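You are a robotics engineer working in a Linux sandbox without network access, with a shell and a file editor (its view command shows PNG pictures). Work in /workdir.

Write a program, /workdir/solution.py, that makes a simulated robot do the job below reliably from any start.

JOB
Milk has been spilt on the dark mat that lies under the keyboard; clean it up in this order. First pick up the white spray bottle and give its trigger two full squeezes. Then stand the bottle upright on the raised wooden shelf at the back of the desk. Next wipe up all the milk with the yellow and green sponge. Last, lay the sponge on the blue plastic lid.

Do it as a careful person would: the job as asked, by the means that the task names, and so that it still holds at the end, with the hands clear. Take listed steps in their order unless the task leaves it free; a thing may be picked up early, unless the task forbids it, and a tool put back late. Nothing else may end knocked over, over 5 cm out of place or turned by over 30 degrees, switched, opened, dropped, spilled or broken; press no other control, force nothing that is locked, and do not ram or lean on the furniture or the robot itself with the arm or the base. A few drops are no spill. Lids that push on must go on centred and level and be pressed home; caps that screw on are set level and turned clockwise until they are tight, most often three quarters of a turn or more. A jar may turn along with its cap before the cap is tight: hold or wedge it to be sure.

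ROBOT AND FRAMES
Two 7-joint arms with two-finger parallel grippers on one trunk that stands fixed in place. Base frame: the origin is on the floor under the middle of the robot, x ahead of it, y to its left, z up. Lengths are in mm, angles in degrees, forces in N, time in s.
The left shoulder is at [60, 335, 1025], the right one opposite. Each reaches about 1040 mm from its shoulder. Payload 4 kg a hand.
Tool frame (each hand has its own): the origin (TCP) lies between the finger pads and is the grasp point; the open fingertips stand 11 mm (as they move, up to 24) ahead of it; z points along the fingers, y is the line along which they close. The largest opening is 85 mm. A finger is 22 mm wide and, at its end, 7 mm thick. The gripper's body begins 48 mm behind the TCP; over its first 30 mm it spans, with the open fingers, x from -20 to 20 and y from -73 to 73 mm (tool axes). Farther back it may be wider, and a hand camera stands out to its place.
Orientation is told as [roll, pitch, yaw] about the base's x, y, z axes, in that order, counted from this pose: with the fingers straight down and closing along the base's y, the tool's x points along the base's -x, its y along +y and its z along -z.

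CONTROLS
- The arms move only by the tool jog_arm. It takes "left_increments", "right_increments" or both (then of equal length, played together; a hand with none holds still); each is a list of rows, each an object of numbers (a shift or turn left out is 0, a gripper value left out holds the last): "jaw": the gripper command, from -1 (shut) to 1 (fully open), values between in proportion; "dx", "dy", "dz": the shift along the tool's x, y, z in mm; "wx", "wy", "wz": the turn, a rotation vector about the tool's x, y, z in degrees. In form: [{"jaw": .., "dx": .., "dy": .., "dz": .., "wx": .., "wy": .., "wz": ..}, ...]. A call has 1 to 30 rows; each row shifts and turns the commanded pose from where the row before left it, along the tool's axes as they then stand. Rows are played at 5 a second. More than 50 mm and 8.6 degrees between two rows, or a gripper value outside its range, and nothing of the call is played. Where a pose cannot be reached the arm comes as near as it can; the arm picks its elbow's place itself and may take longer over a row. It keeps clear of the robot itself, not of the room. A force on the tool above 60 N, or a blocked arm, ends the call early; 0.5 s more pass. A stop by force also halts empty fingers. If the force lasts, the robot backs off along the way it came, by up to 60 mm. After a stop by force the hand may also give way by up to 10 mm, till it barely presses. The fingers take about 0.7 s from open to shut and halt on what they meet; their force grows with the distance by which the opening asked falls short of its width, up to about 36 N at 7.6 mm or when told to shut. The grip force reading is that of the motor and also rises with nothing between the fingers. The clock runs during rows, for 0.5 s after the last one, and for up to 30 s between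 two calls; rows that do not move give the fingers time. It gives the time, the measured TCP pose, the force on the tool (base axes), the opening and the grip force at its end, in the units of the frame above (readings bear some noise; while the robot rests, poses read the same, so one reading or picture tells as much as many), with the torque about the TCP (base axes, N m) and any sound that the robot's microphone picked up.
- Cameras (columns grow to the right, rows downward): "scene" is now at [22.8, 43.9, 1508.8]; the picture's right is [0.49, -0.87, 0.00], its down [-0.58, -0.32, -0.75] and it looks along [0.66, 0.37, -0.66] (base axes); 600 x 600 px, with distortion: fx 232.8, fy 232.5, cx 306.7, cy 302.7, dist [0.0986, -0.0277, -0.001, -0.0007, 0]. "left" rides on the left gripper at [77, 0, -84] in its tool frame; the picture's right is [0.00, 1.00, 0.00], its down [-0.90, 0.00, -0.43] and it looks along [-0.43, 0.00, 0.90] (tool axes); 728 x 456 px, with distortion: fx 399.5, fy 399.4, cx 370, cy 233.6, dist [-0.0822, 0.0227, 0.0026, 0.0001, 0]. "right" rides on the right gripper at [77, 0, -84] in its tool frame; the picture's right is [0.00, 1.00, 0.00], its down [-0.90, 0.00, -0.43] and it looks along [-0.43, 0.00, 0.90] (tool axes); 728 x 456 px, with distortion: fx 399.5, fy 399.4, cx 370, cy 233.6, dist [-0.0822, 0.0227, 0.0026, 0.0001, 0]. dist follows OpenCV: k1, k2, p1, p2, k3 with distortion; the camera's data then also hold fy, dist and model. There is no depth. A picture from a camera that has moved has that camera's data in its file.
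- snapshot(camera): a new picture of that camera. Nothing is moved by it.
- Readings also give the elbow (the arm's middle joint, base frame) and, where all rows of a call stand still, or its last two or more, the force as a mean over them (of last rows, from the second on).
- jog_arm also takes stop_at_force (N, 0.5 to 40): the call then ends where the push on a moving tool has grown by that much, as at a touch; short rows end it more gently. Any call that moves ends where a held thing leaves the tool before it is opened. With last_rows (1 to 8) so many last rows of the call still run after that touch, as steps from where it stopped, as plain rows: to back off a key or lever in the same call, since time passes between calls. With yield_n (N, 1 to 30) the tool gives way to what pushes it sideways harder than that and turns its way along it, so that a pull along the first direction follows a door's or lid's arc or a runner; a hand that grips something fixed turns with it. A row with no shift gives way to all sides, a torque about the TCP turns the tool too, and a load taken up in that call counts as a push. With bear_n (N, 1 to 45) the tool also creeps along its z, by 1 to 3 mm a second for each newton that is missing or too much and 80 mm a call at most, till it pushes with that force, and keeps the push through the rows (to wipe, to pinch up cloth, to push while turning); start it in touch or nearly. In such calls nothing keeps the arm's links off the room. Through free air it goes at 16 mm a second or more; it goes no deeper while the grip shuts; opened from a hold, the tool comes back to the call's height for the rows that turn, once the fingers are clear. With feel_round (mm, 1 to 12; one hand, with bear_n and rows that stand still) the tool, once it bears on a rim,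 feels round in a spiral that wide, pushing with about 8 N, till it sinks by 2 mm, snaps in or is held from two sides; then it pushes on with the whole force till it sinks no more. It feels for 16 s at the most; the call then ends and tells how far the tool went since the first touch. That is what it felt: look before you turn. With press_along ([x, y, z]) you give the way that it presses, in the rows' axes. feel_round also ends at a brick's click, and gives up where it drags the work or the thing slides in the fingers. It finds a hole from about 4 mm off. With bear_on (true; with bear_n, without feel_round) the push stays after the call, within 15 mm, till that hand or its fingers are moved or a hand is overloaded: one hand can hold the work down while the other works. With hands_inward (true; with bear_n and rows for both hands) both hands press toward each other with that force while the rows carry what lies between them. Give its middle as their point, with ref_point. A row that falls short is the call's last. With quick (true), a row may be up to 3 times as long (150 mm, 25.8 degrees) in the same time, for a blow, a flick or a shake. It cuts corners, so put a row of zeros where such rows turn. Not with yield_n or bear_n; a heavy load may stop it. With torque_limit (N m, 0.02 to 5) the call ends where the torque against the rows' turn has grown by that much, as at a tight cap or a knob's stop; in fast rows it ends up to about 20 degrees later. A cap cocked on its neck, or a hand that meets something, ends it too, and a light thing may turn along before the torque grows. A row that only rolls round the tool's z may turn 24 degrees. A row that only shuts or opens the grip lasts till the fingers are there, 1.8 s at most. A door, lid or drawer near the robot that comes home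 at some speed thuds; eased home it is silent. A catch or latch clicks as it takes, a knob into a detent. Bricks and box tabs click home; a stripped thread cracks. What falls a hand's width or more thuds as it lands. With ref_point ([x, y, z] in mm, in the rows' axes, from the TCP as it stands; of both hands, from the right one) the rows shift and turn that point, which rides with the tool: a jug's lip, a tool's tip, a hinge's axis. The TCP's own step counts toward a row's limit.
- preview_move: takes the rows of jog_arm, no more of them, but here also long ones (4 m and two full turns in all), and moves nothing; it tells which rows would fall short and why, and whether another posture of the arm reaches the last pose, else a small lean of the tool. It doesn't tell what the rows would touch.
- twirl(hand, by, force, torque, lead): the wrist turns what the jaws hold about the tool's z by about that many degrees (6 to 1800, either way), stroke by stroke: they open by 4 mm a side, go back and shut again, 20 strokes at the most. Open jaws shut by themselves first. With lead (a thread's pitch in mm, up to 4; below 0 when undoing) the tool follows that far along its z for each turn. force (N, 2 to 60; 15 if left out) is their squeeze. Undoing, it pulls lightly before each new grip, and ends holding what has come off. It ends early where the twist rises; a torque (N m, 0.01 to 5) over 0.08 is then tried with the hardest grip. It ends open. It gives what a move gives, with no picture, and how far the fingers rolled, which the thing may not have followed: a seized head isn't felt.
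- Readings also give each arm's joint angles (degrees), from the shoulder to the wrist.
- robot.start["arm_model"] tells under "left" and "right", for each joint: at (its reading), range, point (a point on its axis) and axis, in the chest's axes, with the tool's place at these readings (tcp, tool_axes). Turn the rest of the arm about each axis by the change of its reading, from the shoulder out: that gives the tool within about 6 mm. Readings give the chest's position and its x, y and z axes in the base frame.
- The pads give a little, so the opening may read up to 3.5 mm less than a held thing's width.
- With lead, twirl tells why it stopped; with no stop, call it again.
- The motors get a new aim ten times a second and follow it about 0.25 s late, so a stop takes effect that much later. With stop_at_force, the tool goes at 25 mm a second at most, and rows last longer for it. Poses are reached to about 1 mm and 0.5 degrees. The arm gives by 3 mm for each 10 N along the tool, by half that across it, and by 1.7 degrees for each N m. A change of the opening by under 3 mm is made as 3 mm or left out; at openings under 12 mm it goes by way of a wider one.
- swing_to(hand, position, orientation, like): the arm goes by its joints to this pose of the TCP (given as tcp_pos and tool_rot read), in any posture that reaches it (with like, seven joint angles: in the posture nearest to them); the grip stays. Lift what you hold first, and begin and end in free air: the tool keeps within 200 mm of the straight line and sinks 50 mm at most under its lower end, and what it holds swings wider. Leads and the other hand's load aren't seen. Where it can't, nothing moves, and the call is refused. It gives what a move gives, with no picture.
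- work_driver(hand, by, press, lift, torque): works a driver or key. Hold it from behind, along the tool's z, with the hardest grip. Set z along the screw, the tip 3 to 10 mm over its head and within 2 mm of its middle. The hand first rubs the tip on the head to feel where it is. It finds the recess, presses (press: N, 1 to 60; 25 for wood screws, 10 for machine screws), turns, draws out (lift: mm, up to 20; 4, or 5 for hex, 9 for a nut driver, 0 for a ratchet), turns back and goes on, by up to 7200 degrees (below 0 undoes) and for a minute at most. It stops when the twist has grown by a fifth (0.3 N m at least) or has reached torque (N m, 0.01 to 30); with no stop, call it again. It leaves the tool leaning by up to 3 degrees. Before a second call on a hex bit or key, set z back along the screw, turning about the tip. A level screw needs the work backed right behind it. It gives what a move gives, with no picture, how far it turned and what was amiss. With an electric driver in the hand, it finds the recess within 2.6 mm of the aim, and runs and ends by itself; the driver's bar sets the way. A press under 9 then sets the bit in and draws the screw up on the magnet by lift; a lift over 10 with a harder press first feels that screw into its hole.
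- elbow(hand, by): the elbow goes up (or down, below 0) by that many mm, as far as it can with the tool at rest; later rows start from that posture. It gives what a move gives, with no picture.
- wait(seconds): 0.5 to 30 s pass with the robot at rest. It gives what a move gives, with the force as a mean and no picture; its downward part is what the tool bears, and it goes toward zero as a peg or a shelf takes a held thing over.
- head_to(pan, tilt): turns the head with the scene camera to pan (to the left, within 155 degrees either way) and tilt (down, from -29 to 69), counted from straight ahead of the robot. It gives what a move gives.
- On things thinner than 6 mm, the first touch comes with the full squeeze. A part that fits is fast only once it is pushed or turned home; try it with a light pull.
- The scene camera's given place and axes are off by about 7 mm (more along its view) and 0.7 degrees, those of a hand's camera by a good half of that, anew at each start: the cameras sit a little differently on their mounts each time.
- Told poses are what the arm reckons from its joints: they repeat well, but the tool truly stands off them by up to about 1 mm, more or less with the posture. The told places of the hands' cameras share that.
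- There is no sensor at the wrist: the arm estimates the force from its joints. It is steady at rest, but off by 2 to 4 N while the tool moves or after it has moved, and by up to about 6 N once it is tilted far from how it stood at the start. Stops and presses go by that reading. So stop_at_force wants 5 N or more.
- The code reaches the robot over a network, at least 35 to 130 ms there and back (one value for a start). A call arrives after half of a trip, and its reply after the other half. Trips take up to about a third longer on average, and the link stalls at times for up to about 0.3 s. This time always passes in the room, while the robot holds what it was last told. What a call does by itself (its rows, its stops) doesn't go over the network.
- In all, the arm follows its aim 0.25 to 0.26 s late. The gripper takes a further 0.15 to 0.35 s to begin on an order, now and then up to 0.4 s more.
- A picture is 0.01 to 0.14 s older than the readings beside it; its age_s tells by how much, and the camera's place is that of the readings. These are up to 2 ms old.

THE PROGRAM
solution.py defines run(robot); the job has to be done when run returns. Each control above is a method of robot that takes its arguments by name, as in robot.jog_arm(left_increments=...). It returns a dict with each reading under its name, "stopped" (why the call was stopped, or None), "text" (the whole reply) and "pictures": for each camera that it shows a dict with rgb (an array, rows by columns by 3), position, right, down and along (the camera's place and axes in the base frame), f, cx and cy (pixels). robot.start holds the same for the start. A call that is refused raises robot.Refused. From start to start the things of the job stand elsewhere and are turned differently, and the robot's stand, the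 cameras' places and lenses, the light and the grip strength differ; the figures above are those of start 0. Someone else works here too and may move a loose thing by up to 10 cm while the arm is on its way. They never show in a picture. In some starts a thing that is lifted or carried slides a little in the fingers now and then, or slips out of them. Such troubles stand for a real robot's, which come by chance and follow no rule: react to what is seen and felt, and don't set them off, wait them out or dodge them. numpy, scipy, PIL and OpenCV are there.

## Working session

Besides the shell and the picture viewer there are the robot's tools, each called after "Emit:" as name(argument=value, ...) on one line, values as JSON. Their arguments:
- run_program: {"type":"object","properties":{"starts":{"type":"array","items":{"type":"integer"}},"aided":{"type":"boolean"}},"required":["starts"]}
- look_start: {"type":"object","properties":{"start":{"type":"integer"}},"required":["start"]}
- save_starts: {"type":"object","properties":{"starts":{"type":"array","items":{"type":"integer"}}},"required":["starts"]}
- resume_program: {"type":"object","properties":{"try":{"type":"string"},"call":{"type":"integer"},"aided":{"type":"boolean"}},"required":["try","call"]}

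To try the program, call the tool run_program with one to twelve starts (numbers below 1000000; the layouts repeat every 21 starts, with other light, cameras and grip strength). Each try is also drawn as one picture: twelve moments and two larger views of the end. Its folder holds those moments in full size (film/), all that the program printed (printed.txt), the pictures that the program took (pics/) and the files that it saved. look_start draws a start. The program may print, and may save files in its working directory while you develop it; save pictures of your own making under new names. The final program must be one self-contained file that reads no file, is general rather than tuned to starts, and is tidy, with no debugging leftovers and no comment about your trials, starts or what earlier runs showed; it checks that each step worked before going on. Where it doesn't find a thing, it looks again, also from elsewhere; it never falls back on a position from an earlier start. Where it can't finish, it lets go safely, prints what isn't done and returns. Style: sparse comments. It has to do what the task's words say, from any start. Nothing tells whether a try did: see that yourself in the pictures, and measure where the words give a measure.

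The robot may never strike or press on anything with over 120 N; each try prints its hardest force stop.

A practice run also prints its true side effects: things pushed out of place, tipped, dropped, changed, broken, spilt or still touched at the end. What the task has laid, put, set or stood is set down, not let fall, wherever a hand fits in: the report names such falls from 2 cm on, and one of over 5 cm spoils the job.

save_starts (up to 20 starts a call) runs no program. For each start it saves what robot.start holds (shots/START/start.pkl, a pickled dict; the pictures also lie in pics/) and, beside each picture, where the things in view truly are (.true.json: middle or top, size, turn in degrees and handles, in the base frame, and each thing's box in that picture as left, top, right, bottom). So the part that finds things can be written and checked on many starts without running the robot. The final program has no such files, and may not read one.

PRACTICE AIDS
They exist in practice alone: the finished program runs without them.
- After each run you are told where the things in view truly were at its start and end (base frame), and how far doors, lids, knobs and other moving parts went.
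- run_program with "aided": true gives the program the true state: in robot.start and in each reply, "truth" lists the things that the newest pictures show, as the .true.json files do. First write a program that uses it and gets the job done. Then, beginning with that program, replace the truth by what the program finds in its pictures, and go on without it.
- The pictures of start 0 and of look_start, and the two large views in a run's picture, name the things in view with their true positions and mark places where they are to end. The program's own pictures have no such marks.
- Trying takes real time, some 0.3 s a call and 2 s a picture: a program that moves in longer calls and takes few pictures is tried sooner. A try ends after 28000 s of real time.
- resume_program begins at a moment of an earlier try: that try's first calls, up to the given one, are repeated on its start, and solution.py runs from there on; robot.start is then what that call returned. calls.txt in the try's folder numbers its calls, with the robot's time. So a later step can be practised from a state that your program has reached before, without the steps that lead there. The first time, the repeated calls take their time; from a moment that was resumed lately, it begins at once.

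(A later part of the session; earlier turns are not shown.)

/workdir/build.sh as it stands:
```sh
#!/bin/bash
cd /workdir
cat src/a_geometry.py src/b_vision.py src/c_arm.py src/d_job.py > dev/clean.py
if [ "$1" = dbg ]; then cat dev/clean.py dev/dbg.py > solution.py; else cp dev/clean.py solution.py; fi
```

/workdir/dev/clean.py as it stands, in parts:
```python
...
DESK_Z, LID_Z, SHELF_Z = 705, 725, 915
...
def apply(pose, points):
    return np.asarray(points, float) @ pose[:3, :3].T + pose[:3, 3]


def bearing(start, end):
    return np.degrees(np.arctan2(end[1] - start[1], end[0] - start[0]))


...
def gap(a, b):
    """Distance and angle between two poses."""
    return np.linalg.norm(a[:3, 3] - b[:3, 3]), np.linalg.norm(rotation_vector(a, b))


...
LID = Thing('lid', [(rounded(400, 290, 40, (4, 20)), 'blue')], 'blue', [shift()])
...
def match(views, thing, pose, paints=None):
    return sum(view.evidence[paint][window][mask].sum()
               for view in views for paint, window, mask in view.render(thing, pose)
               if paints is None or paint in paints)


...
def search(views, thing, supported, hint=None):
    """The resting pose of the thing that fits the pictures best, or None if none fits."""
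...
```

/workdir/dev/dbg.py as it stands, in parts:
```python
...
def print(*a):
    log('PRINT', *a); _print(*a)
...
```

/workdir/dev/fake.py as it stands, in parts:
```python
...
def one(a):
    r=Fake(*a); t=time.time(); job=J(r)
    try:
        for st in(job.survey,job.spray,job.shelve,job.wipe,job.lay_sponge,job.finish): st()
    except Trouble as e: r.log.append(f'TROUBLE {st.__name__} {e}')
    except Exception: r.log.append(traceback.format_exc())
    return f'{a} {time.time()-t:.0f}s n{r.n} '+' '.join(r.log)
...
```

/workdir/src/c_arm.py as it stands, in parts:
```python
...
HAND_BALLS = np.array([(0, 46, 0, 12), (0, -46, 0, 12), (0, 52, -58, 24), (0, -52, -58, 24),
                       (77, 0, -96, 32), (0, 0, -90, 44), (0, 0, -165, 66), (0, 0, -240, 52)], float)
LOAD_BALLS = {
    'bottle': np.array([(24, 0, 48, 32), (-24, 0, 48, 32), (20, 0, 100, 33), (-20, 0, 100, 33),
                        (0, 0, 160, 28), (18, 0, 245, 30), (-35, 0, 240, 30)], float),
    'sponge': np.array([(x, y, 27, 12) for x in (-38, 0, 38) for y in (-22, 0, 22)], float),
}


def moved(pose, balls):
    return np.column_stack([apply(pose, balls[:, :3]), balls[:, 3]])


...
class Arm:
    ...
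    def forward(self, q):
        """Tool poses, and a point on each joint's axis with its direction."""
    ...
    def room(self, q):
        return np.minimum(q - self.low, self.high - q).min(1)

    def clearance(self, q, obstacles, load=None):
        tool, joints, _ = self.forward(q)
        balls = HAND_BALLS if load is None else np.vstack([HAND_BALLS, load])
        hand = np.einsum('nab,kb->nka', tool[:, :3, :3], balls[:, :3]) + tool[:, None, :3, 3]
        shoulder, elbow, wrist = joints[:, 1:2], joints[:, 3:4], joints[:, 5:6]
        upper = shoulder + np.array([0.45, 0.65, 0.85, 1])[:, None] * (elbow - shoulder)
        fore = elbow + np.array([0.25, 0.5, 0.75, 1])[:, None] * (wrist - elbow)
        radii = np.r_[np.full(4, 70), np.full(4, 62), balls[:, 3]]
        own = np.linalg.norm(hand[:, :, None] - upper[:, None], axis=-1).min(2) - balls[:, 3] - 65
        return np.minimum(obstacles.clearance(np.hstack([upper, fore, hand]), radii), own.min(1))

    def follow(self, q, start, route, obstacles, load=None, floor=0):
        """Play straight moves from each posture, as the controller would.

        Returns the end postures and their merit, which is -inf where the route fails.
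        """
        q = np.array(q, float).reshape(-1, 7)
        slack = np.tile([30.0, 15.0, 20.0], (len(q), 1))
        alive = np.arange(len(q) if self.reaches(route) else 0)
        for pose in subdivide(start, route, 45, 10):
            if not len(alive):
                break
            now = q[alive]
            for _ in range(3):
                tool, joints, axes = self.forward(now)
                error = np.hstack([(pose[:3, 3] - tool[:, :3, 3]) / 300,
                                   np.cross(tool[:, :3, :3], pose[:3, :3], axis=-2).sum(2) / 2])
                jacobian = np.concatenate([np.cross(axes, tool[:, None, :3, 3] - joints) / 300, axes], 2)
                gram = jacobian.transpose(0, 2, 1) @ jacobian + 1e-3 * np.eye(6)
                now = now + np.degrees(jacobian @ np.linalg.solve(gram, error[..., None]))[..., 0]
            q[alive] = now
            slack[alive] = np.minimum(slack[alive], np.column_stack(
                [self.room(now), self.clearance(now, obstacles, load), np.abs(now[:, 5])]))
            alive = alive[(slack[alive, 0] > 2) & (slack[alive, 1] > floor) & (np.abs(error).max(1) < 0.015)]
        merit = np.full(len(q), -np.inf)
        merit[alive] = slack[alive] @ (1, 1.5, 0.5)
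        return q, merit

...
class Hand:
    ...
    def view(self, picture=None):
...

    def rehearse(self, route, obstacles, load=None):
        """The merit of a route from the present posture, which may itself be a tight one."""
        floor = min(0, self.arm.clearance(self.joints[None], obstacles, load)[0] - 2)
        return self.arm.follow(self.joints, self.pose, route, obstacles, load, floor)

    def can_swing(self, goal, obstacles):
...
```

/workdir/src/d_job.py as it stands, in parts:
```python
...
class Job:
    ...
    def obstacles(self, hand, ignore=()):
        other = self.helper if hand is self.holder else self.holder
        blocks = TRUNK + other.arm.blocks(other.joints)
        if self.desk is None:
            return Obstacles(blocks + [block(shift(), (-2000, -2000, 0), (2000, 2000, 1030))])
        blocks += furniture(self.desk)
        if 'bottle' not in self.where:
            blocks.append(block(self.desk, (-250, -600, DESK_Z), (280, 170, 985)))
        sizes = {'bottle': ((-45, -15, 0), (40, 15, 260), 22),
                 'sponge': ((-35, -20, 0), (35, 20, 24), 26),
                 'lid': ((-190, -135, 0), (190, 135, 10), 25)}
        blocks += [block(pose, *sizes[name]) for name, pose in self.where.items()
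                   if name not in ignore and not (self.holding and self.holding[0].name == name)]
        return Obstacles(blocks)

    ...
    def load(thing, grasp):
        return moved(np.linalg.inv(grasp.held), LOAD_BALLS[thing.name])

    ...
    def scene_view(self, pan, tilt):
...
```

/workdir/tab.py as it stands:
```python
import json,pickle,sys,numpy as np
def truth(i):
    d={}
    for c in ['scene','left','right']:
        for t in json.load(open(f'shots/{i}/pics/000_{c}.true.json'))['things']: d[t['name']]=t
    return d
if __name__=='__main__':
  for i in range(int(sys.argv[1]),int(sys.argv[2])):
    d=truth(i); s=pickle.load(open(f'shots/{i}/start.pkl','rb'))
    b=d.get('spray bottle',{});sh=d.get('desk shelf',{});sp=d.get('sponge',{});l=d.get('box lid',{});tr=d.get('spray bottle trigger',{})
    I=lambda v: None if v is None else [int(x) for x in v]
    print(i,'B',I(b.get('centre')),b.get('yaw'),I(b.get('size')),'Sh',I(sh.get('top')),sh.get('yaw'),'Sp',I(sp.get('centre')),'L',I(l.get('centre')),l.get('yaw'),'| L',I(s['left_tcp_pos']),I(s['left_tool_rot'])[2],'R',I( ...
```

```bash
cd /workdir; sed -n 330,650p src/d_job.py
```

```text
                return False
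            if self.approach(thing, grasp):
                break
            grasps = [other._replace(cost=other.cost + 8 * (other is grasp)) for other in grasps]
        else:
            raise Trouble(f'the {thing.name} is never where it was seen')
        tool = self.where[thing.name] @ grasp.tool
        hand.feel(tool, 12, 5)
        self.holding = thing, grasp
        if gap(hand.pose, tool)[0] > 10:
            raise Trouble(f'something is in the way to the {thing.name}')
        hand.jaw(grasp.shut)
        if not self.still_held():
            raise Trouble(f'the fingers missed the {thing.name}')
        self.carry([raised(tool, LIFT)], 12)
        return True

    def touch_down(self, tool):
        """Lower the load until it rests: at this pose of the tool, or higher if it has slid."""
        hand, thing, last = self.holder, self.holding[0], np.inf
        for _ in range(5):
            touched = hand.feel(raised(tool, -12), 5, 2.5)
            height = hand.pose[2, 3] - tool[2, 3]
            again = touched and abs(height - last) < 1.5
            if not self.still_held():
                raise Trouble(f'the {thing.name} is not in the hand')
            if (height < 4 and (touched or thing is SPONGE)) or (again and height < 17):
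                return
            if again:
                break
            last = height
        self.blocked.append(tool @ np.linalg.inv(self.holding[1].held))
        raise Trouble(f'the {thing.name} finds no rest there')

    def release(self):
        hand, (thing, grasp) = self.holder, self.holding
        hand.jaw(grasp.wide)
        self.holding = None
        obstacles = self.obstacles(hand, (thing.name, 'lid', 'sponge'))
        for back, up in ((130, 0), (100, 0), (70, 30), (0, 100)):
            route = [raised(backed(hand.pose, back), up)]
            if np.isfinite(hand.rehearse(route, obstacles)[1][0]):
                return hand.glide(route, 25)

    def place(self, spots):
        """Set the load down on the best of the (cost, spot), let go and look at it."""
        hand, (thing, grasp) = self.holder, self.holding
        load, options = self.placings(thing, spots)(grasp, hand.pose)
        route, spot = self.best_carry(load, options, ('lid',) if thing is SPONGE else ())
        self.carry(route[:-1])
        self.touch_down(route[-1])
        self.where[thing.name] = spot
        self.release()
        self.locate(thing)

    def free_spots(self, thing):
        """Places on the bare desk, turned so that the thing is easy to take again."""
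        arm, obstacles = self.holder.arm, self.obstacles(self.holder, (thing.name,))
        grasps = NECK_GRASPS if thing is BOTTLE else SPONGE_GRASPS[1:2]
        spots = []
        for x, y, yaw in itertools.product(range(-170, 191, 45), range(-350, -214, 45), range(0, 360, 20)):
            spot = self.desk @ shift(x, y, DESK_Z) @ turn('z', yaw)
            balls = moved(spot, LOAD_BALLS[thing.name])
            costs = []
            for grasp in grasps:
                tool = spot @ grasp.tool
                askew = abs(wrap(bearing((0, 0), tool[:2, 2]) - bearing(arm.shoulder, spot[:3, 3])))
                if askew < 65 and arm.reaches([backed(tool, 130), tool], 45):
                    costs.append(grasp.cost + askew / 10)
            if costs and obstacles.clearance(balls[:, :3], balls[:, 3]) > 12:
                spots.append((min(costs), spot))
        return spots

    def take(self, thing, grasps, onward):
        """Pick the thing up, first moving it to a handier place if need be."""
        for _ in range(2):
            if self.pick(thing, grasps, onward):
                return
            spots = [(cost, spot) for cost, spot in self.free_spots(thing)
                     if np.greater(gap(spot, self.where[thing.name]), (60, 30)).any()]
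            others = HEAD_GRASPS + NECK_GRASPS if thing is BOTTLE else SPONGE_GRASPS
            if not self.pick(thing, others, self.placings(thing, spots)):
                break
            self.place(spots)
        raise Trouble(f'no way to take the {thing.name}')

    def let_go(self):
        """Free both hands without dropping anything."""
        if self.pinching:
            self.withdraw_helper()
        if self.holding:
            thing, grasp = self.holding
            if self.still_held():
                try:
                    return self.place(self.free_spots(thing))
                except Trouble:
                    for _ in range(8):
                        if not (self.holding and self.still_held()):
                            break
                        if self.holder.feel(raised(self.holder.pose, -40), 7, 2):
                            break
            if self.holding:
                pose = self.holder.pose @ np.linalg.inv(grasp.held)
                self.where[thing.name] = level(pose, self.support_height(pose) or DESK_Z)
                self.release()
                self.locate(thing)

    # ------------------------------------------------------------ the bottle

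    def stations(self):
        """Poses of the lifted bottle in which the second hand can work the trigger, as (cost, pose, side)."""
        arm, milk = self.helper.arm, self.puddles[0].mean(0)
        obstacles = Obstacles(TRUNK + furniture(self.desk))
        found = []
        for x, y, side in itertools.product(range(-170, 131, 60), (-340, -290, -240, -90, -20), (90, -90)):
            point = apply(self.desk, (x, y, DESK_Z + LIFT))
            kept = 0
            for miss in sorted(range(-120, 121, 20), key=abs):
                station = shift(*point) @ turn('z', bearing(milk, point) + miss)
                pinch = station @ pinch_pose(side)
                if kept < 3 and arm.reaches([backed(pinch, 130), pinch], 25):
                    start = backed(pinch, 130)
                    merit = arm.follow(arm.postures(start), start, [pinch], obstacles)[1]
                    if len(merit) and merit.max() > 35:
                        kept += 1
                        over_lid = self.support_height(station) == LID_Z
                        found.append((0.3 * abs(miss) + 20 * over_lid + 0.5 * (62 - merit.max()), station, side))
        return found

    def withdraw_helper(self):
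        hand = self.helper
        hand.jaw(76)
        if not self.still_held():
            # A bottle that has slipped may hang on these fingers: let it down first.
            hand.feel(raised(hand.pose, -LIFT), 20)
        hand.glide([backed(hand.pose, 130)], 25)
        self.pinching = False

    def squeeze(self, pinch, side):
        """One full stroke; the hand shifts as it shuts so that the rear finger stays on the collar."""
        hand, toward_tail = self.helper, np.sign(pinch_pose(side)[0, 1])
        poses = [pinch @ shift(y=toward_tail * 1.8 * k) for k in range(5)]
        openings = [65, 61, 57, 53, 49]
        hand.jaw(openings[0])
        clicks = hand.clicks
        hand.play(poses[1:], openings[1:])
        hand.play([poses[-1]] * 6, [38] * 6)
        full = hand.grip > 14 and 44 < hand.width < (57 if hand.clicks > clicks else 50)
        self.squeezes += full
        hand.play(poses[-2::-1], openings[-2::-1])
        hand.play([pinch] * 6, [76] * 6)
        if not full:
            raise Trouble('the trigger did not go all the way')

    def spray(self):
        if self.squeezes == 2:
            return
        stations, holder, helper = self.stations(), self.holder, self.helper

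        def to_station(grasp, start):
            options = []
            for cost, station, side in stations:
                distance, swing = gap(start, station @ grasp.held)
                options.append((cost + distance / 40 + swing / 12, [station @ grasp.held], (station, side)))
            return self.load(BOTTLE, grasp), options

        self.take(BOTTLE, HEAD_GRASPS, to_station)
        grasp = self.holding[1]
        for _ in range(4):
            route, (station, side) = self.best_carry(*to_station(grasp, holder.pose))
            self.carry(route)
            pinch = station @ pinch_pose(side)
            if self.travel(helper, [(0, [backed(pinch, 130), pinch], True)]):
                break
            stations = [other for other in stations if other[1] is not station]
        else:
            raise Trouble('the second hand cannot get to the trigger')
        helper.jaw(76)
        for distance in (130, 60):
            helper.glide([backed(station @ pinch_pose(side), distance)], 25)
            self.pinching = True
            expected = holder.pose @ np.linalg.inv(grasp.held)
            station = hanging_pose(helper.view(), expected)
            if station is None or not self.still_held():
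                raise Trouble('the bottle is not in the hand')
            self.holding = BOTTLE, grasp._replace(held=np.linalg.inv(station) @ holder.pose)
            if station[2, 3] < expected[2, 3] - 12 or gap(station, expected)[1] > 10:
                raise Trouble('the bottle has slid in the fingers')
        pinch = station @ pinch_pose(side)
        helper.glide([pinch], 12)
        while self.squeezes < 2:
            if not self.still_held():
                raise Trouble('the bottle is not in the hand')
            self.squeeze(pinch, side)
        self.withdraw_helper()
        station = hanging_pose(helper.view(), station)
        if station is not None:
            self.holding = BOTTLE, grasp._replace(held=np.linalg.inv(station) @ holder.pose)
        self.park(helper)
        self.place(self.free_spots(BOTTLE))

    def is_shelved(self):
        pose = self.where['bottle']
        return abs(pose[2, 3] - SHELF_Z) < 5 and pose[2, 2] > 0.99

    def shelve(self):
        self.park(self.helper)
        spots = [(np.hypot(x - 410, y + 110) / 12, self.desk @ shift(x, y, SHELF_Z) @ turn('z', yaw))
                 for x in (410, 380) for y in range(-270, 51, 80) for yaw in range(0, 360, 20)]
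        if not self.is_shelved():
            self.take(BOTTLE, NECK_GRASPS, self.placings(BOTTLE, spots))
            self.place(spots)
        if not self.is_shelved():
            raise Trouble('the bottle does not stand on the shelf')

    # ------------------------------------------------------------ the sponge

    def wipings(self, points):
        """Routes that look at these points, come down beside them, wipe them and rise again."""
        def onward(grasp, start):
            options, middle = [], points.mean(0)
            for (heading, offset), shrink in itertools.product(
                    self.in_reach(self.holder, middle, 150), (0, 12, 24)):
                rub = [place @ grasp.held for place in strokes(points, heading, shrink)]
                lookout = shift(*middle - rub[0][:3, 3]) @ rub[0] @ shift(-28, 0, -205)
                route = [lookout, raised(rub[0], 30), *rub, raised(rub[-1], LIFT)]
                options.append((offset / 10 + shrink + gap(start, lookout)[1] / 12, route, rub))
            return self.load(SPONGE, grasp), options
        return onward

    def rub(self, points):
        hand = self.holder
        route, rub = self.best_carry(*self.wipings(points)(self.holding[1], hand.pose))
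        self.carry(route[:2], 30)
        self.touch_down(rub[0])
        depth = hand.pose[2, 3] - rub[0][2, 3] - 3
        for _ in range(2):
            hand.glide([raised(pose, depth) for pose in rub], 14)
        self.carry(route[-1:], 15)

    def wipe(self):
        hand = self.holder
        if self.unwiped is None and not self.holding:
            self.find_milk()
        while self.puddles:
            onward = self.wipings(self.puddles[0])
            if not self.holding:
                self.take(SPONGE, SPONGE_GRASPS, onward)
            lookout = self.best_carry(*onward(self.holding[1], hand.pose))[0][0]
            self.carry([lookout], 30)
            if self.unwiped is None:
                self.unwiped = self.mat_map(hand.view())
                self.puddles[0] = next((points for points in self.unwiped.puddles() if np.linalg.norm(
                    points.mean(0) - self.puddles[0].mean(0)) < 25), self.puddles[0])
            patches = [self.puddles[0]]
            for _ in range(4):
                for points in patches[:3]:
                    self.rub(points)
                self.carry([lookout], 30)
                patches = self.mat_map(hand.view()).leftovers(self.unwiped, self.puddles[0])
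                if not patches:
                    break
            else:
                print('A pale mark stays on the mat however often it is wiped.')
            self.puddles, self.unwiped = self.puddles[1:], None

    def lay_sponge(self):
        def spots():
            return [(np.hypot(x, y) / 3, self.where['lid'] @ shift(x, y, LID_Z - DESK_Z) @ turn('z', yaw))
                    for x, y, yaw in itertools.product(range(-105, 106, 35), range(-70, 71, 35), range(0, 360, 20))]

        def on_lid():
            sponge = apply(np.linalg.inv(self.where['lid']), self.where['sponge'][:3, 3])
            return not self.holding and (np.abs(sponge[:2]) < (145, 95)).all()

        self.find_lid()
        if not on_lid():
            if not self.holding:
                self.take(SPONGE, SPONGE_GRASPS, self.placings(SPONGE, spots()))
            self.place(spots())
            self.find_lid()
        if not on_lid():
            raise Trouble('the sponge does not lie on the lid')

    def find_lid(self):
        pan = bearing((0, 0), self.where['lid'][:3, 3])
        views = [self.holder.view(), self.scene_view(pan, 50)]
        lid = search(views, LID, lambda pose, height: height == DESK_Z, self.where['lid'])
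        if lid is not None:
            self.where['lid'] = lid

    def finish(self):
        for hand in self.hands:
            self.park(hand)


def run(robot):
    job = Job(robot)
    steps = [(job.survey, 'finding the things'),
             (job.spray, 'squeezing the trigger twice'),
             (job.shelve, 'standing the bottle on the shelf'),
             (job.wipe, 'wiping up the milk'),
             (job.lay_sponge, 'laying the sponge on the lid'),
             (job.finish, 'taking the hands away')]
    for index, (step, name) in enumerate(steps):
        for _ in range(6):
            try:
                step()
                break
            except (Trouble, robot.Refused) as trouble:
                print(f'Trouble while {name}: {trouble}.')
                try:
                    job.let_go()
                except (Trouble, robot.Refused) as further:
                    print(f'Trouble while letting go: {further}.')
        else:
            print('Not done: ' + '; '.join(name for _, name in steps[index:]) + '.')
            return
```

```bash
cd /workdir; cat dev/dbg.py; echo ------; cat dev/fake.py; echo ------; cat dev/f4.py; echo ------; cat dev/sum.sh dev/lg.sh; ls runs | tail -30
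```

```text
# ======================================================== dev logging
import time as _time, traceback as _tb
np.set_printoptions(precision=1, suppress=True, linewidth=200)
_L = []
_T = {}
_S = {'t': 0, 'n': 0}
def log(*a):
    with open('log.txt', 'a') as f:
        f.write(f"[{_S['n']} {_S['t']:.0f}s] " + ' '.join(str(x) for x in a) + '\n')
def _truth(r):
    for t in r.get('truth') or []:
        o = _T.get(t['name'])
        if o and t['name'] in ('spray bottle', 'sponge', 'box lid') and np.linalg.norm(np.subtract(o['centre'], t['centre'])) > 8 and t['name'].split()[-1] not in _S.setdefault('touched', set()):
            log('MOVED', t['name'], o['centre'], t['centre'])
        _T[t['name']] = t
def _tpose(name):
    t = _T.get({'bottle': 'spray bottle', 'sponge': 'sponge', 'lid': 'box lid'}[name])
    if t is None: return None
    if name == 'bottle': return shift(t['centre'][0], t['centre'][1], t['centre'][2] - 135) @ turn('z', t.get('yaw', 0)) @ shift(3)
    if name == 'sponge':
        if 'corners' not in t: return shift(*t['centre'])
        k = np.array(t['corners']); e1, e2 = k[1] - k[0], k[2] - k[1]; e = e1 if np.linalg.norm(e1) > np.linalg.norm(e2) else e2
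        return shift(t['centre'][0], t['centre'][1], t['centre'][2] - 16) @ turn('z', bearing((0, 0), e))
    return shift(*t['centre'][:2], 705) @ turn('z', t['yaw'])
def _fmt(p): return f"{p[:3, 3]} h{heading_of(p):.0f} up{np.degrees(np.arccos(np.clip(p[2, 2], -1, 1))):.0f}"
class _Proxy:
    def __init__(s, robot):
        s._r = robot; s.start = robot.start; s.Refused = robot.Refused; _truth(robot.start); s.pics = 0
    def __getattr__(s, name):
        f = getattr(s._r, name)
        def call(**k):
            _S['n'] += 1
            try: r = f(**k)
            except s._r.Refused as e:
                log('  REFUSED', name, str(e)[:300]); raise
            _S['t'] = r.get('time', _S['t']); _truth(r)
            h = k.get('hand') or next((x.split('_')[0] for x in k if x.endswith('_increments')), None)
            if h:
                rows = k.get(h + '_increments') or []
                snd = [l for l in r['text'].split('\n') if 'sound' in l.lower() or 'heard' in l.lower()]
                log('  ', name[:5], h[0], len(rows) or '', {a: b for a, b in k.items() if a in ('stop_at_force', 'bear_n')} or '', rows and 'jaw' in rows[-1] and f"jaw{(rows[-1]['jaw'] + 1) * 42.5:.0f}" or '',
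                    np.array(r[h + '_tcp_pos']), 'F', np.array(r[h + '_ft_force']), 'w', r[h + '_grip_width'], 'g', r[h + '_grip_force'], ('STOP ' + r['stopped']) if r['stopped'] else '', snd or '', '|q', np.round(r[h + '_joint angles']).astype(int))
                if 'short' in r['text'] or 'near as' in r['text']: log('TEXT', r['text'][:400].replace(chr(10), ' / '))
                if rows and abs(rows[-1].get('jaw', 9) - (38 / 42.5 - 1)) < 1e-6 and 'truth' in s.start: call2 = s.snapshot(camera=h)
            elif name == 'snapshot': log('   snap', k['camera'], 'trigger', _T.get('spray bottle trigger', {}).get('now'))
            return r
        return call
def _wrapm(cls, name, after=None):
    f = getattr(cls, name)
    def g(s, *a, **k):
        if not after: log(name, *[x.name for x in a if isinstance(x, (Thing, Hand))])
        t = _time.process_time()
        r = f(s, *a, **k)
        if after: after(s, r, *a)
        return r
    setattr(cls, name, g)
for _n in 'survey spray shelve wipe lay_sponge finish pick place release rise park let_go squeeze rub find_milk touch_down'.split():
    if hasattr(Job, _n): _wrapm(Job, _n)
_wrapm(Job, 'approach', lambda s, r, thing, g: (r and _S.setdefault('touched', set()).add(thing.name), r or log('approach FAILED')))
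_wrapm(Job, 'find_lid', lambda s, r: log('lid', _fmt(s.where['lid'])))
def _spot(s, r, views, thing):
    t = _tpose(thing.name); p = s.where.get(thing.name)
    e = ''
    if r and t is not None:
        sym = 360 if thing is BOTTLE else 180
        e = f"err {(p - t)[:3, 3]} {(heading_of(p) - heading_of(t) + sym / 2) % sym - sym / 2:.1f}"
    log('spot', thing.name, _fmt(p) if r else 'NONE', e)
_wrapm(Job, 'spot', _spot)
_wrapm(Job, 'find_desk', lambda s, r: log('desk', _fmt(s.desk), 'lid', _fmt(s.where['lid']), 'cam', [h.camera_error for h in s.hands]))
_wrapm(MatMap, 'puddles', lambda s, r: log('puddles', [(len(p), p.mean(0)) for p in r]))
_wrapm(MatMap, 'leftovers', lambda s, r, *a: log('leftovers', [(len(p), p.mean(0)) for p in r]))
_hp = hanging_pose
def hanging_pose(view, expected):
    r = _hp(view, expected)
    log('hanging', None if r is None else (_fmt(r), 'vs expected', (r - expected)[:3, 3], round(gap(r, expected)[1], 1)), 'true', _T.get('spray bottle', {}).get('centre'))
    return r
_print = print
def print(*a):
    log('PRINT', *a); _print(*a)
_run = run
def run(robot):
    t = _time.process_time()
    try: _run(_Proxy(robot))
    except Exception:
        log(_tb.format_exc()); _print(_tb.format_exc()[-600:])
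    try: robot.head_to(pan=100, tilt=0)
    except Exception: pass
    log('END cpu', round(_time.process_time() - t))
------
# kinematic stand-in for the robot: checks planning only
import sys,pickle,time,os,traceback
os.environ['OMP_NUM_THREADS']='1'; os.chdir('/workdir'); sys.path.insert(0,'/workdir')
exec(open('dev/clean.py').read())
from tab import truth
cv2.setNumThreads(1)
def tbottle(t): return shift(t['centre'][0],t['centre'][1],t['centre'][2]-135)@turn('z',t['yaw'])@shift(3)
def tsponge(t):
    k=np.array(t['corners']); e1,e2=k[1]-k[0],k[2]-k[1]; e=e1 if np.linalg.norm(e1)>np.linalg.norm(e2) else e2
    return shift(t['centre'][0],t['centre'][1],705)@turn('z',bearing((0,0),e))
class Fake:
    class Refused(Exception): pass
    def __init__(s,i,seed):
        s.start=pickle.load(open(f'shots/{i}/start.pkl','rb')); s.r=dict(s.start); s.A={h:Arm(s.start['arm_model'][h],shift(*s.start['chest position'])) for h in('left','right')}
        T=truth(i); s.D=shift(*T['box lid']['centre'][:2])@turn('z',T['box lid']['yaw']); s.w={'bottle':tbottle(T['spray bottle']),'sponge':tsponge(T['sponge']),'lid':raised(s.D,705)}
        if seed:
            g=np.random.default_rng(seed*100+i); base=dict(s.w)
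            while 1:
                for k in('bottle','sponge'): s.w[k]=shift(*g.uniform(-70,70,2))@base[k]@turn('z',g.uniform(0,360))
                b,p=[apply(np.linalg.inv(s.D),s.w[k][:3,3]) for k in('bottle','sponge')]
                if -200<b[0]<215 and b[1]<-205 and p[0]>-215 and p[1]<-200 and p[1]>-400 and np.linalg.norm(b-p)>130: break
        s.n=0; s.log=[]
    def set(s,h,q,T=None):
        T=s.A[h].forward(q[None])[0][0] if T is None else T; s.r[h+'_joint angles']=q; s.r[h+'_tcp_pos']=T[:3,3]; s.r[h+'_tool_rot']=Rotation.from_matrix((T@FINGERS_DOWN)[:3,:3]).as_euler('xyz',degrees=True)
    def jog_arm(s,stop_at_force=None,**k):
        s.n+=1; (key,rows),=k.items(); h=key.split('_')[0]; T0=T=shift(*s.r[h+'_tcp_pos'])@turn('xyz',s.r[h+'_tool_rot'])@FINGERS_DOWN; P=[]
        for r in rows:
            assert np.linalg.norm([r['dx'],r['dy'],r['dz']])<=50 and np.linalg.norm([r['wx'],r['wy'],r['wz']])<=8.6
            M=shift(r['dx'],r['dy'],r['dz']); M[:3,:3]=Rotation.from_rotvec([r['wx'],r['wy'],r['wz']],degrees=True).as_matrix(); T=T@M; P.append(T)
            if 'jaw' in r:
                w=(r['jaw']+1)*42.5; s.r[h+'_grip_width'],s.r[h+'_grip_force']=(28,30) if w<1 else (38,7) if abs(w-36)<.1 else (49,30) if abs(w-38)<.1 else (w,0)
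        stop=None
        if stop_at_force==5: P[-1]=raised(P[-1],12); stop='touch'
        q,m=s.A[h].follow(s.r[h+'_joint angles'],T0,P,Obstacles([block(shift(z=-5000),(0,0,0),(1,1,1))]),None,-100)
        if not np.isfinite(m[0]): s.log.append('JOGFAIL')
        s.set(h,q[0],P[-1]); return dict(s.r,stopped=stop)
    def swing_to(s,hand,position,orientation,like): s.n+=1; s.set(hand,np.array(like)); return dict(s.r,stopped=None)
class J(Job):
    def find_desk(s): s.desk=s.robot.D; s.where['lid']=s.robot.w['lid']; return []
    def spot(s,views,thing):
        if thing.name not in s.where: s.where[thing.name]=s.robot.w[thing.name]
        return True
    def find_lid(s): pass
    def mat_map(s,v):
        xs,ys=np.meshgrid(np.arange(-98,-47,4),np.arange(-542,-474,4)); P=apply(s.desk,np.stack([xs,ys,xs*0+706],-1))
        class M: points=P; puddles=lambda m:[P.reshape(-1,3)]; leftovers=lambda m,a,b:[]
        return M()
    def pick(s,thing,grasps,onward):
        t=time.time(); r=Job.pick(s,thing,grasps,onward)
        if r:
            g=s.holding[1].tool; s.robot.log.append(f"{thing.name[0]}{'N' if g[2,3]>150 and g[2,3]<220 else ''}({bearing((0,0),g[:2,2]+1e-3*g[:2,0]):.0f},{np.degrees(np.arcsin(min(1,-g[2,2]))):.0f})")
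        else: s.robot.log.append('nopick')
        return r
    def d(s,T): p=np.linalg.inv(s.desk)@T; return f'{p[0,3]:.0f},{p[1,3]:.0f},{heading_of(p):.0f}'
    def place(s,sp): n=s.holding[0].name; Job.place(s,sp); s.robot.log.append('>'+s.d(s.where[n]))
    def squeeze(s,p,side):
        if not s.squeezes: B=s.where['bottle']; s.robot.log.append('ST['+s.d(B)+f' miss {wrap(heading_of(B)-bearing(s.puddles[0].mean(0),B[:3,3])):.0f}]')
        Job.squeeze(s,p,side)
    def rub(s,p): Job.rub(s,p); s.robot.log.append('rub'+s.d(s.where['sponge']))
    def rise(s,h): s.robot.log.append('RISE'); Job.rise(s,h)
Hand.view=lambda s,p=None:None
hanging_pose=lambda v,e:e
mounting_error=lambda v,t:np.zeros(3)
class View:
    def __init__(s,*a): pass
def one(a):
    r=Fake(*a); t=time.time(); job=J(r)
    try:
        for st in(job.survey,job.spray,job.shelve,job.wipe,job.lay_sponge,job.finish): st()
    except Trouble as e: r.log.append(f'TROUBLE {st.__name__} {e}')
    except Exception: r.log.append(traceback.format_exc())
    return f'{a} {time.time()-t:.0f}s n{r.n} '+' '.join(r.log)
if __name__=='__main__':
    import multiprocessing as mp
    L=eval(sys.argv[1])
    with mp.Pool(2) as p:
        for x in p.imap(one,L): print(x,flush=True)
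------
import sys; sys.argv=['x']
src=open('/workdir/dev/fake.py').read().split("if __name__")[0]
exec(src)
np.set_printoptions(precision=1,suppress=True,linewidth=160)
def torque(a,q,load):
    tool,j,ax=a.forward(np.array(q,float).reshape(-1,7))
    m=1.98*(j[:,3]-j[:,1])+1.9*(j[:,5]-j[:,1])+(1.03+load)*(tool[:,:3,3]-j[:,1])
    M=np.cross(m,(0,0,-9.81e-3)); return np.abs((M*ax[:,1]).sum(1)),np.abs((M*ax[:,2]).sum(1))
a=Fake(7,0).A['left']
for q in ([-37,46,4,56,98,-64,-84],[-37,51,7,46,98,-61,-90],[-37,53,8,40,99,-61,-94],[-37,56,9,36,99,-60,-97],[-38,59,11,29,99,-60,-102],[-37,58,10,36,98,-58,-96],[-37,58,8,41,95,-56,-90],[-32,48,-7,106,91,-68,-27]): print(q,torque(a,q,.82),torque(a,q,0))
import re,collections
os_=Fake.set
def st(s,h,q,T=None):
    os_(s,h,q,T); ld=.82 if s.r[h+'_grip_width']==28 else 0; t=torque(s.A[h],q,ld)[0][0]; s.mx[s.stage]=max(s.mx.get(s.stage,0),round(t,1))
Fake.set=st
for i in range(21):
    r=Fake(i,0); r.mx={}; job=J(r)
    for f in(job.survey,job.spray,job.shelve,job.wipe,job.lay_sponge): r.stage=f.__name__; f()
    print(i,[float(v) for v in r.mx.values()])
------
#!/bin/bash
# short digest of a batch
for d in /workdir/runs/$1_*; do echo "== $(basename $d) $(tail -1 $d/log.txt)"; grep -E "PRINT|MOVED|FAILED|REFUSED|NONE|leftovers \[\(|Traceback|Error|left the tool|passed its|blocked|None" $d/log.txt | cut -c1-${2:-170} | head -${3:-10}; done
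#!/bin/bash
# lg.sh run pattern before after
grep -m1 -B${3:-0} -A${4:-20} -E "$2" /workdir/runs/$1/log.txt | sed 's/stopped in row/row/; s/the force on the tool changed.*//; s/ \+/ /g; s/jog_a //; s/{.stop_at_force.: \([0-9]*\)}/s\1/' | grep -v " snap " | sed "${Q:-s/|q.*//}" | cut -c1-${W:-150}
007_start92
008_start17
009_start1
009_start19
010_start1
010_start6
011_start1
011_start6
012_start1
012_start13
012_start14
012_start20
012_start29
012_start3
012_start60
012_start92
013_start13
013_start20
013_start212
013_start214
013_start215
013_start217
013_start220
013_start221
013_start222
013_start225
013_start226
013_start229
014_start217
015_start217
```

```bash
cd /workdir; cp -r src /workdir/dev/src_ctx3; python3 - <<'E'
import re
def sub(f,a,b,n=1):
    s=open(f).read(); assert s.count(a)>=1,(f,a); assert n!=1 or s.count(a)==1,(f,a,s.count(a)); open(f,'w').write(s.replace(a,b))
C='src/c_arm.py'; D='src/d_job.py'
sub(C,'''LOAD_BALLS = {
    'bottle': np.array([(24, 0, 48, 32), (-24, 0, 48, 32), (20, 0, 100, 33), (-20, 0, 100, 33),
                        (0, 0, 160, 28), (18, 0, 245, 30), (-35, 0, 240, 30)], float),
    'sponge': np.array([(x, y, 27, 12) for x in (-38, 0, 38) for y in (-22, 0, 22)], float),
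}


def moved(pose, balls):
    return np.column_stack([apply(pose, balls[:, :3]), balls[:, 3]])
''','''
Load = namedtuple('Load', 'balls kg')
NO_LOAD = Load(np.zeros((0, 4)), 0)
LOADS = {
    'bottle': Load(np.array([(24, 0, 48, 32), (-24, 0, 48, 32), (20, 0, 100, 33), (-20, 0, 100, 33),
                             (0, 0, 160, 28), (18, 0, 245, 30), (-35, 0, 240, 30)], float), 0.82),
    'sponge': Load(np.array([(x, y, 27, 12) for x in (-38, 0, 38) for y in (-22, 0, 22)], float), 0),
}

# The most that the shoulder holds up without sagging, in N m.
SHOULDER_TORQUE = 32.8


def moved(pose, load):
    return Load(np.column_stack([apply(pose, load.balls[:, :3]), load.balls[:, 3]]), load.kg)
''')
sub(C,'''    def clearance(self, q, obstacles, load=None):
        tool, joints, _ = self.forward(q)
        balls = HAND_BALLS if load is None else np.vstack([HAND_BALLS, load])
''','''    def strength(self, q, load):
        """The torque that the shoulder has to spare under the weight of arm and load."""
        tool, joints, axes = self.forward(q)
        levers = np.stack([joints[:, 3], joints[:, 5], tool[:, :3, 3]], 1) - joints[:, 1:2]
        moment = 9.81e-3 * np.array([1.98, 1.9, 1.03 + load.kg]) @ levers
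        return SHOULDER_TORQUE - np.abs(np.cross(moment, axes[:, 1])[:, 2])

    def clearance(self, q, obstacles, load=NO_LOAD):
        tool, joints, _ = self.forward(q)
        balls = np.vstack([HAND_BALLS, load.balls])
''')
sub(C,'''obstacles, load=None, floor=0):''','''obstacles, load=NO_LOAD, floors=(2, 0, 0)):''')
sub(C,'''        Returns the end postures and their merit, which is -inf where the route fails.
''','''        Returns the end postures and their merit, which is -inf where the route fails or
        the joints' room, the clearance or the shoulder's strength sinks to its floor.
''')
sub(C,'''[30.0, 15.0, 20.0]''','''[30.0, 15.0, 2.0, 20.0]''')
sub(C,'''                [self.room(now), self.clearance(now, obstacles, load), np.abs(now[:, 5])]))
            alive = alive[(slack[alive, 0] > 2) & (slack[alive, 1] > floor) & (np.abs(error).max(1) < 0.015)]
        merit = np.full(len(q), -np.inf)
        merit[alive] = slack[alive] @ (1, 1.5, 0.5)
''','''                [self.room(now), self.clearance(now, obstacles, load), self.strength(now, load),
                 np.abs(now[:, 5])]))
            alive = alive[(slack[alive, :3] > floors).all(1) & (np.abs(error).max(1) < 0.015)]
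        merit = np.full(len(q), -np.inf)
        merit[alive] = slack[alive] @ (1, 1.5, 5, 0.5) - 10
''')
sub(C,'''    def rehearse(self, route, obstacles, load=None):
        """The merit of a route from the present posture, which may itself be a tight one."""
        floor = min(0, self.arm.clearance(self.joints[None], obstacles, load)[0] - 2)
        return self.arm.follow(self.joints, self.pose, route, obstacles, load, floor)
''','''    def rehearse(self, route, obstacles, load=NO_LOAD):
        """The merit of a route from the present posture, which may itself be a tight one."""
        q = self.joints[None]
        floors = (1, min(0, self.arm.clearance(q, obstacles, load)[0] - 2),
                  min(0, self.arm.strength(q, load)[0]) - 0.4)
        return self.arm.follow(q, self.pose, route, obstacles, load, floors)
''')
sub(D,"return moved(np.linalg.inv(grasp.held), LOAD_BALLS[thing.name])","return moved(np.linalg.inv(grasp.held), LOADS[thing.name])")
sub(D,"balls = moved(spot, LOAD_BALLS[thing.name])","balls = moved(spot, LOADS[thing.name]).balls")
sub(D,"for x in (410, 380) for y in range(-270, 51, 80)","for x in (410, 380, 355) for y in range(-270, 51, 80)")
sub(D,"(again and height < 17)","(again and height < 30)")
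sub(D,"'sponge': ((-35, -20, 0), (35, 20, 24), 26)","'sponge': ((-35, -20, 0), (35, 20, 40), 26)")
sub(D,'''        pan = bearing((0, 0), self.where['lid'][:3, 3])
        views = [self.holder.view(), self.scene_view(pan, 50)]
        lid = search(views, LID, lambda pose, height: height == DESK_Z, self.where['lid'])
        if lid is not None:
            self.where['lid'] = lid
''','''        """Follow the lid if it has been moved."""
        known = self.where['lid']
        views = [self.holder.view(), self.scene_view(bearing((0, 0), known[:3, 3]), 50)]
        lid = search(views, LID, lambda pose, height: height == DESK_Z and gap(pose, known)[0] < 250, known)
        if lid is not None and gap(lid, known)[0] < 150:
            if match(views, LID, lid) > 1.05 * match(views, LID, known):
                self.where['lid'] = lid
''')
sub('dev/fake.py',"None,-100)","NO_LOAD,(0,-100,-100))")
sub('dev/fake.py',"return dict(s.r,stopped=stop)","return dict(s.r,stopped=stop,text='click')")
E
./build.sh dbg; grep -h -E "approach FAILED|MOVED" runs/*/log.txt | head; time python3 dev/f4.py | tail -21
```

```text
MOVED? [0. 0. 0.] 0.0
MOVED2? [0. 0. 0.]
MOVED3? [0. 0. 0.]
MOVED? [0. 0. 0.] 0.0
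MOVED2? [0. 0. 0.]
MOVED3? [0. 0. 0.]
MOVED? [0. 0. 0.] 0.0
MOVED2? [0. 0. 0.]
MOVED3? [0. 0. 0.]
MOVED? [0. 0. 0.] 0.0
0 [11.7, 30.7, 29.7, 27.8, 22.1]
1 [13.7, 30.6, 29.6, 29.3, 22.9]
2 [8.6, 28.0, 30.7, 28.7, 23.0]
3 [8.6, 33.1, 30.9, 28.5, 21.7]
4 [10.8, 22.8, 29.8, 26.9, 20.7]
5 [14.9, 30.6, 30.1, 20.7, 19.3]
6 [15.6, 28.1, 30.9, 19.6, 18.5]
7 [8.6, 29.1, 29.7, 27.3, 20.2]
8 [10.8, 30.2, 30.9, 28.4, 21.4]
9 [12.0, 30.1, 29.6, 28.2, 22.0]
10 [8.3, 28.1, 30.3, 25.1, 19.4]
11 [11.1, 28.0, 30.1, 28.2, 22.8]
12 [12.7, 27.1, 30.1, 28.4, 22.5]
13 [9.1, 31.0, 30.0, 28.7, 23.1]
14 [12.0, 30.3, 30.9, 28.4, 21.5]
15 [9.3, 27.2, 30.7, 28.1, 20.7]
16 [10.6, 26.5, 31.0, 28.2, 22.8]
17 [10.0, 30.1, 30.1, 28.9, 23.4]
18 [11.7, 30.3, 29.6, 27.4, 20.5]
19 [10.6, 23.9, 30.4, 27.0, 22.5]
20 [15.6, 30.6, 31.0, 21.6, 18.3]
real	1m29.326s
user	1m29.098s
sys	0m0.105s
```

```bash
cd /workdir; python3 -c "
from tab import truth
T=truth(0)
for k,v in T.items(): print(k,{a:b for a,b in v.items() if a not in('name','box')})
" | cut -c1-330; grep -h -E "approach FAILED|MOVED (s|b)" runs/*/log.txt | head; python3 dev/fake.py "[(i,0) for i in range(21)]"
```

```text
spray bottle {'centre': [807.0, 395.0, 840.0], 'size': [111.0, 58.0, 270.0], 'yaw': 19.0, 'tilt': 0, 'foot_top_z': [705.0, 975.0]}
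spray bottle trigger {'centre': [772.0, 383.0, 930.0], 'handles': [[765.0, 381.0, 925.0]], 'moves': 'turns', 'axis': [0.33, -0.94, 0.0], 'pivot': [776.0, 384.0, 953.0], 'now': -0.0, 'shut_open': [0.0, 20.0]}
desk shelf {'top': [884.0, 686.0, 915.0], 'size': [640.0, 220.0], 'yaw': -45.0}
sponge {'centre': [610.0, 79.0, 721.0], 'corners': [[620.0, 132.0, 722.0], [565.0, 109.0, 708.0], [599.0, 26.0, 708.0], [654.0, 49.0, 708.0]], 'top_z': 737.0}
box lid {'centre': [509.0, 481.0, 717.0], 'size': [400.0, 290.0, 24.0], 'yaw': 45.0, 'tilt': 0, 'foot_top_z': [705.0, 728.0]}
[61 106s] approach FAILED
(0, 0) 4s n83 b(0,60) ST[-50,-240,65 miss -20] >-125,-215,60 bN(180,15) >355,-110,120 s(0,55) rub-134,-537,-79 >0,-35,80
(1, 0) 5s n79 b(180,75) ST[10,-240,73 miss 0] >10,-260,80 bN(180,15) >355,-110,120 s(0,55) rub-134,-492,-94 >0,-70,-140
(2, 0) 4s n71 b(180,75) ST[10,-290,69 miss 0] >10,-305,80 bN(180,15) >355,-110,120 s(180,70) rub-145,-519,-68 >-0,-35,20
(3, 0) 4s n94 b(0,60) ST[-110,-20,74 miss -20] >10,-215,20 bN(-140,15) >410,-110,80 s(180,55) rub-145,-517,-69 >0,-35,20
(4, 0) 3s n80 b(180,75) ST[-50,-240,85 miss 0] >-80,-260,80 bN(160,15) >380,-110,160 s(180,55) rub-134,-533,-83 >-35,-70,-80
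(5, 0) 5s n81 b(180,75) ST[10,-90,79 miss 0] >10,-260,100 bN(180,15) >380,-110,140 s(0,45) rub-127,-458,-119 >-70,-0,-60
(6, 0) 5s n88 b(180,75) ST[-50,-20,87 miss 0] >100,-215,140 bN(160,15) >410,-110,160 s(0,45) rub-127,-458,-119 >-70,-0,-60
(7, 0) 5s n90 b(0,75) ST[-50,-240,65 miss -20] >-35,-215,60 bN(180,15) >355,-110,120 s(180,55) rub-134,-537,-79 >0,-35,20
(8, 0) 4s n84 b(0,75) ST[10,-240,53 miss -20] >-35,-215,40 bN(-160,15) >410,-110,100 s(0,55) rub-132,-552,-69 >0,-35,20
(9, 0) 4s n72 b(0,75) ST[10,-240,53 miss -20] >10,-215,40 bN(-160,15) >380,-110,100 s(0,55) rub-134,-531,-84 >0,-35,20
(10, 0) 5s n76 b(180,60) ST[-50,-240,85 miss 0] >-80,-260,100 bN(180,15) >355,-110,140 s(180,70) rub-144,-516,-70 >0,-35,20
(11, 0) 4s n71 b(180,90) ST[10,-240,73 miss 0] >-35,-260,80 bN(180,15) >355,-110,140 s(180,70) rub-141,-508,-78 >0,-70,-80
(12, 0) 4s n89 b(0,90) ST[-50,-290,84 miss 0] >-80,-305,80 bN(160,15) >410,-110,140 s(180,70) rub-145,-519,-68 >-0,-35,20
(13, 0) 4s n105 nopick bN(-120,15) >145,-305,80 b(180,60) ST[-50,-290,84 miss 0] >-80,-305,80 bN(160,15) >410,-110,140 s(180,70) rub-145,-519,-68 >-0,-35,20
(14, 0) 3s n83 b(0,50) ST[-50,-20,67 miss -20] >-35,-215,40 bN(-160,15) >410,-110,100 s(180,55) rub-145,-517,-69 >0,-35,20
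(15, 0) 4s n85 b(180,90) ST[-50,-240,85 miss 0] >-80,-260,80 bN(160,15) >380,-110,160 s(180,55) rub-145,-517,-69 >0,-35,20
(16, 0) 4s n83 b(0,75) ST[-50,-240,65 miss -20] >-35,-260,60 bN(180,15) >380,-110,120 s(180,70) rub-141,-508,-78 >0,-70,-80
(17, 0) 4s n86 b(0,60) ST[-50,-240,65 miss -20] >-35,-215,60 bN(180,15) >410,-110,120 s(180,70) rub-131,-554,-68 >-0,-35,20
(18, 0) 4s n85 b(0,75) ST[-50,-240,65 miss -20] >-35,-215,60 bN(180,15) >355,-110,120 s(180,55) rub-134,-537,-79 >0,-35,20
(19, 0) 4s n74 b(180,90) ST[-170,-290,114 miss 0] >-170,-305,100 bN(140,15) >355,-110,180 s(0,55) rub-135,-520,-93 >0,-70,-140
(20, 0) 5s n85 b(180,75) ST[10,-90,79 miss 0] >10,-260,100 bN(180,15) >410,-110,160 s(0,55) rub-127,-458,-119 >-35,-70,-80
```

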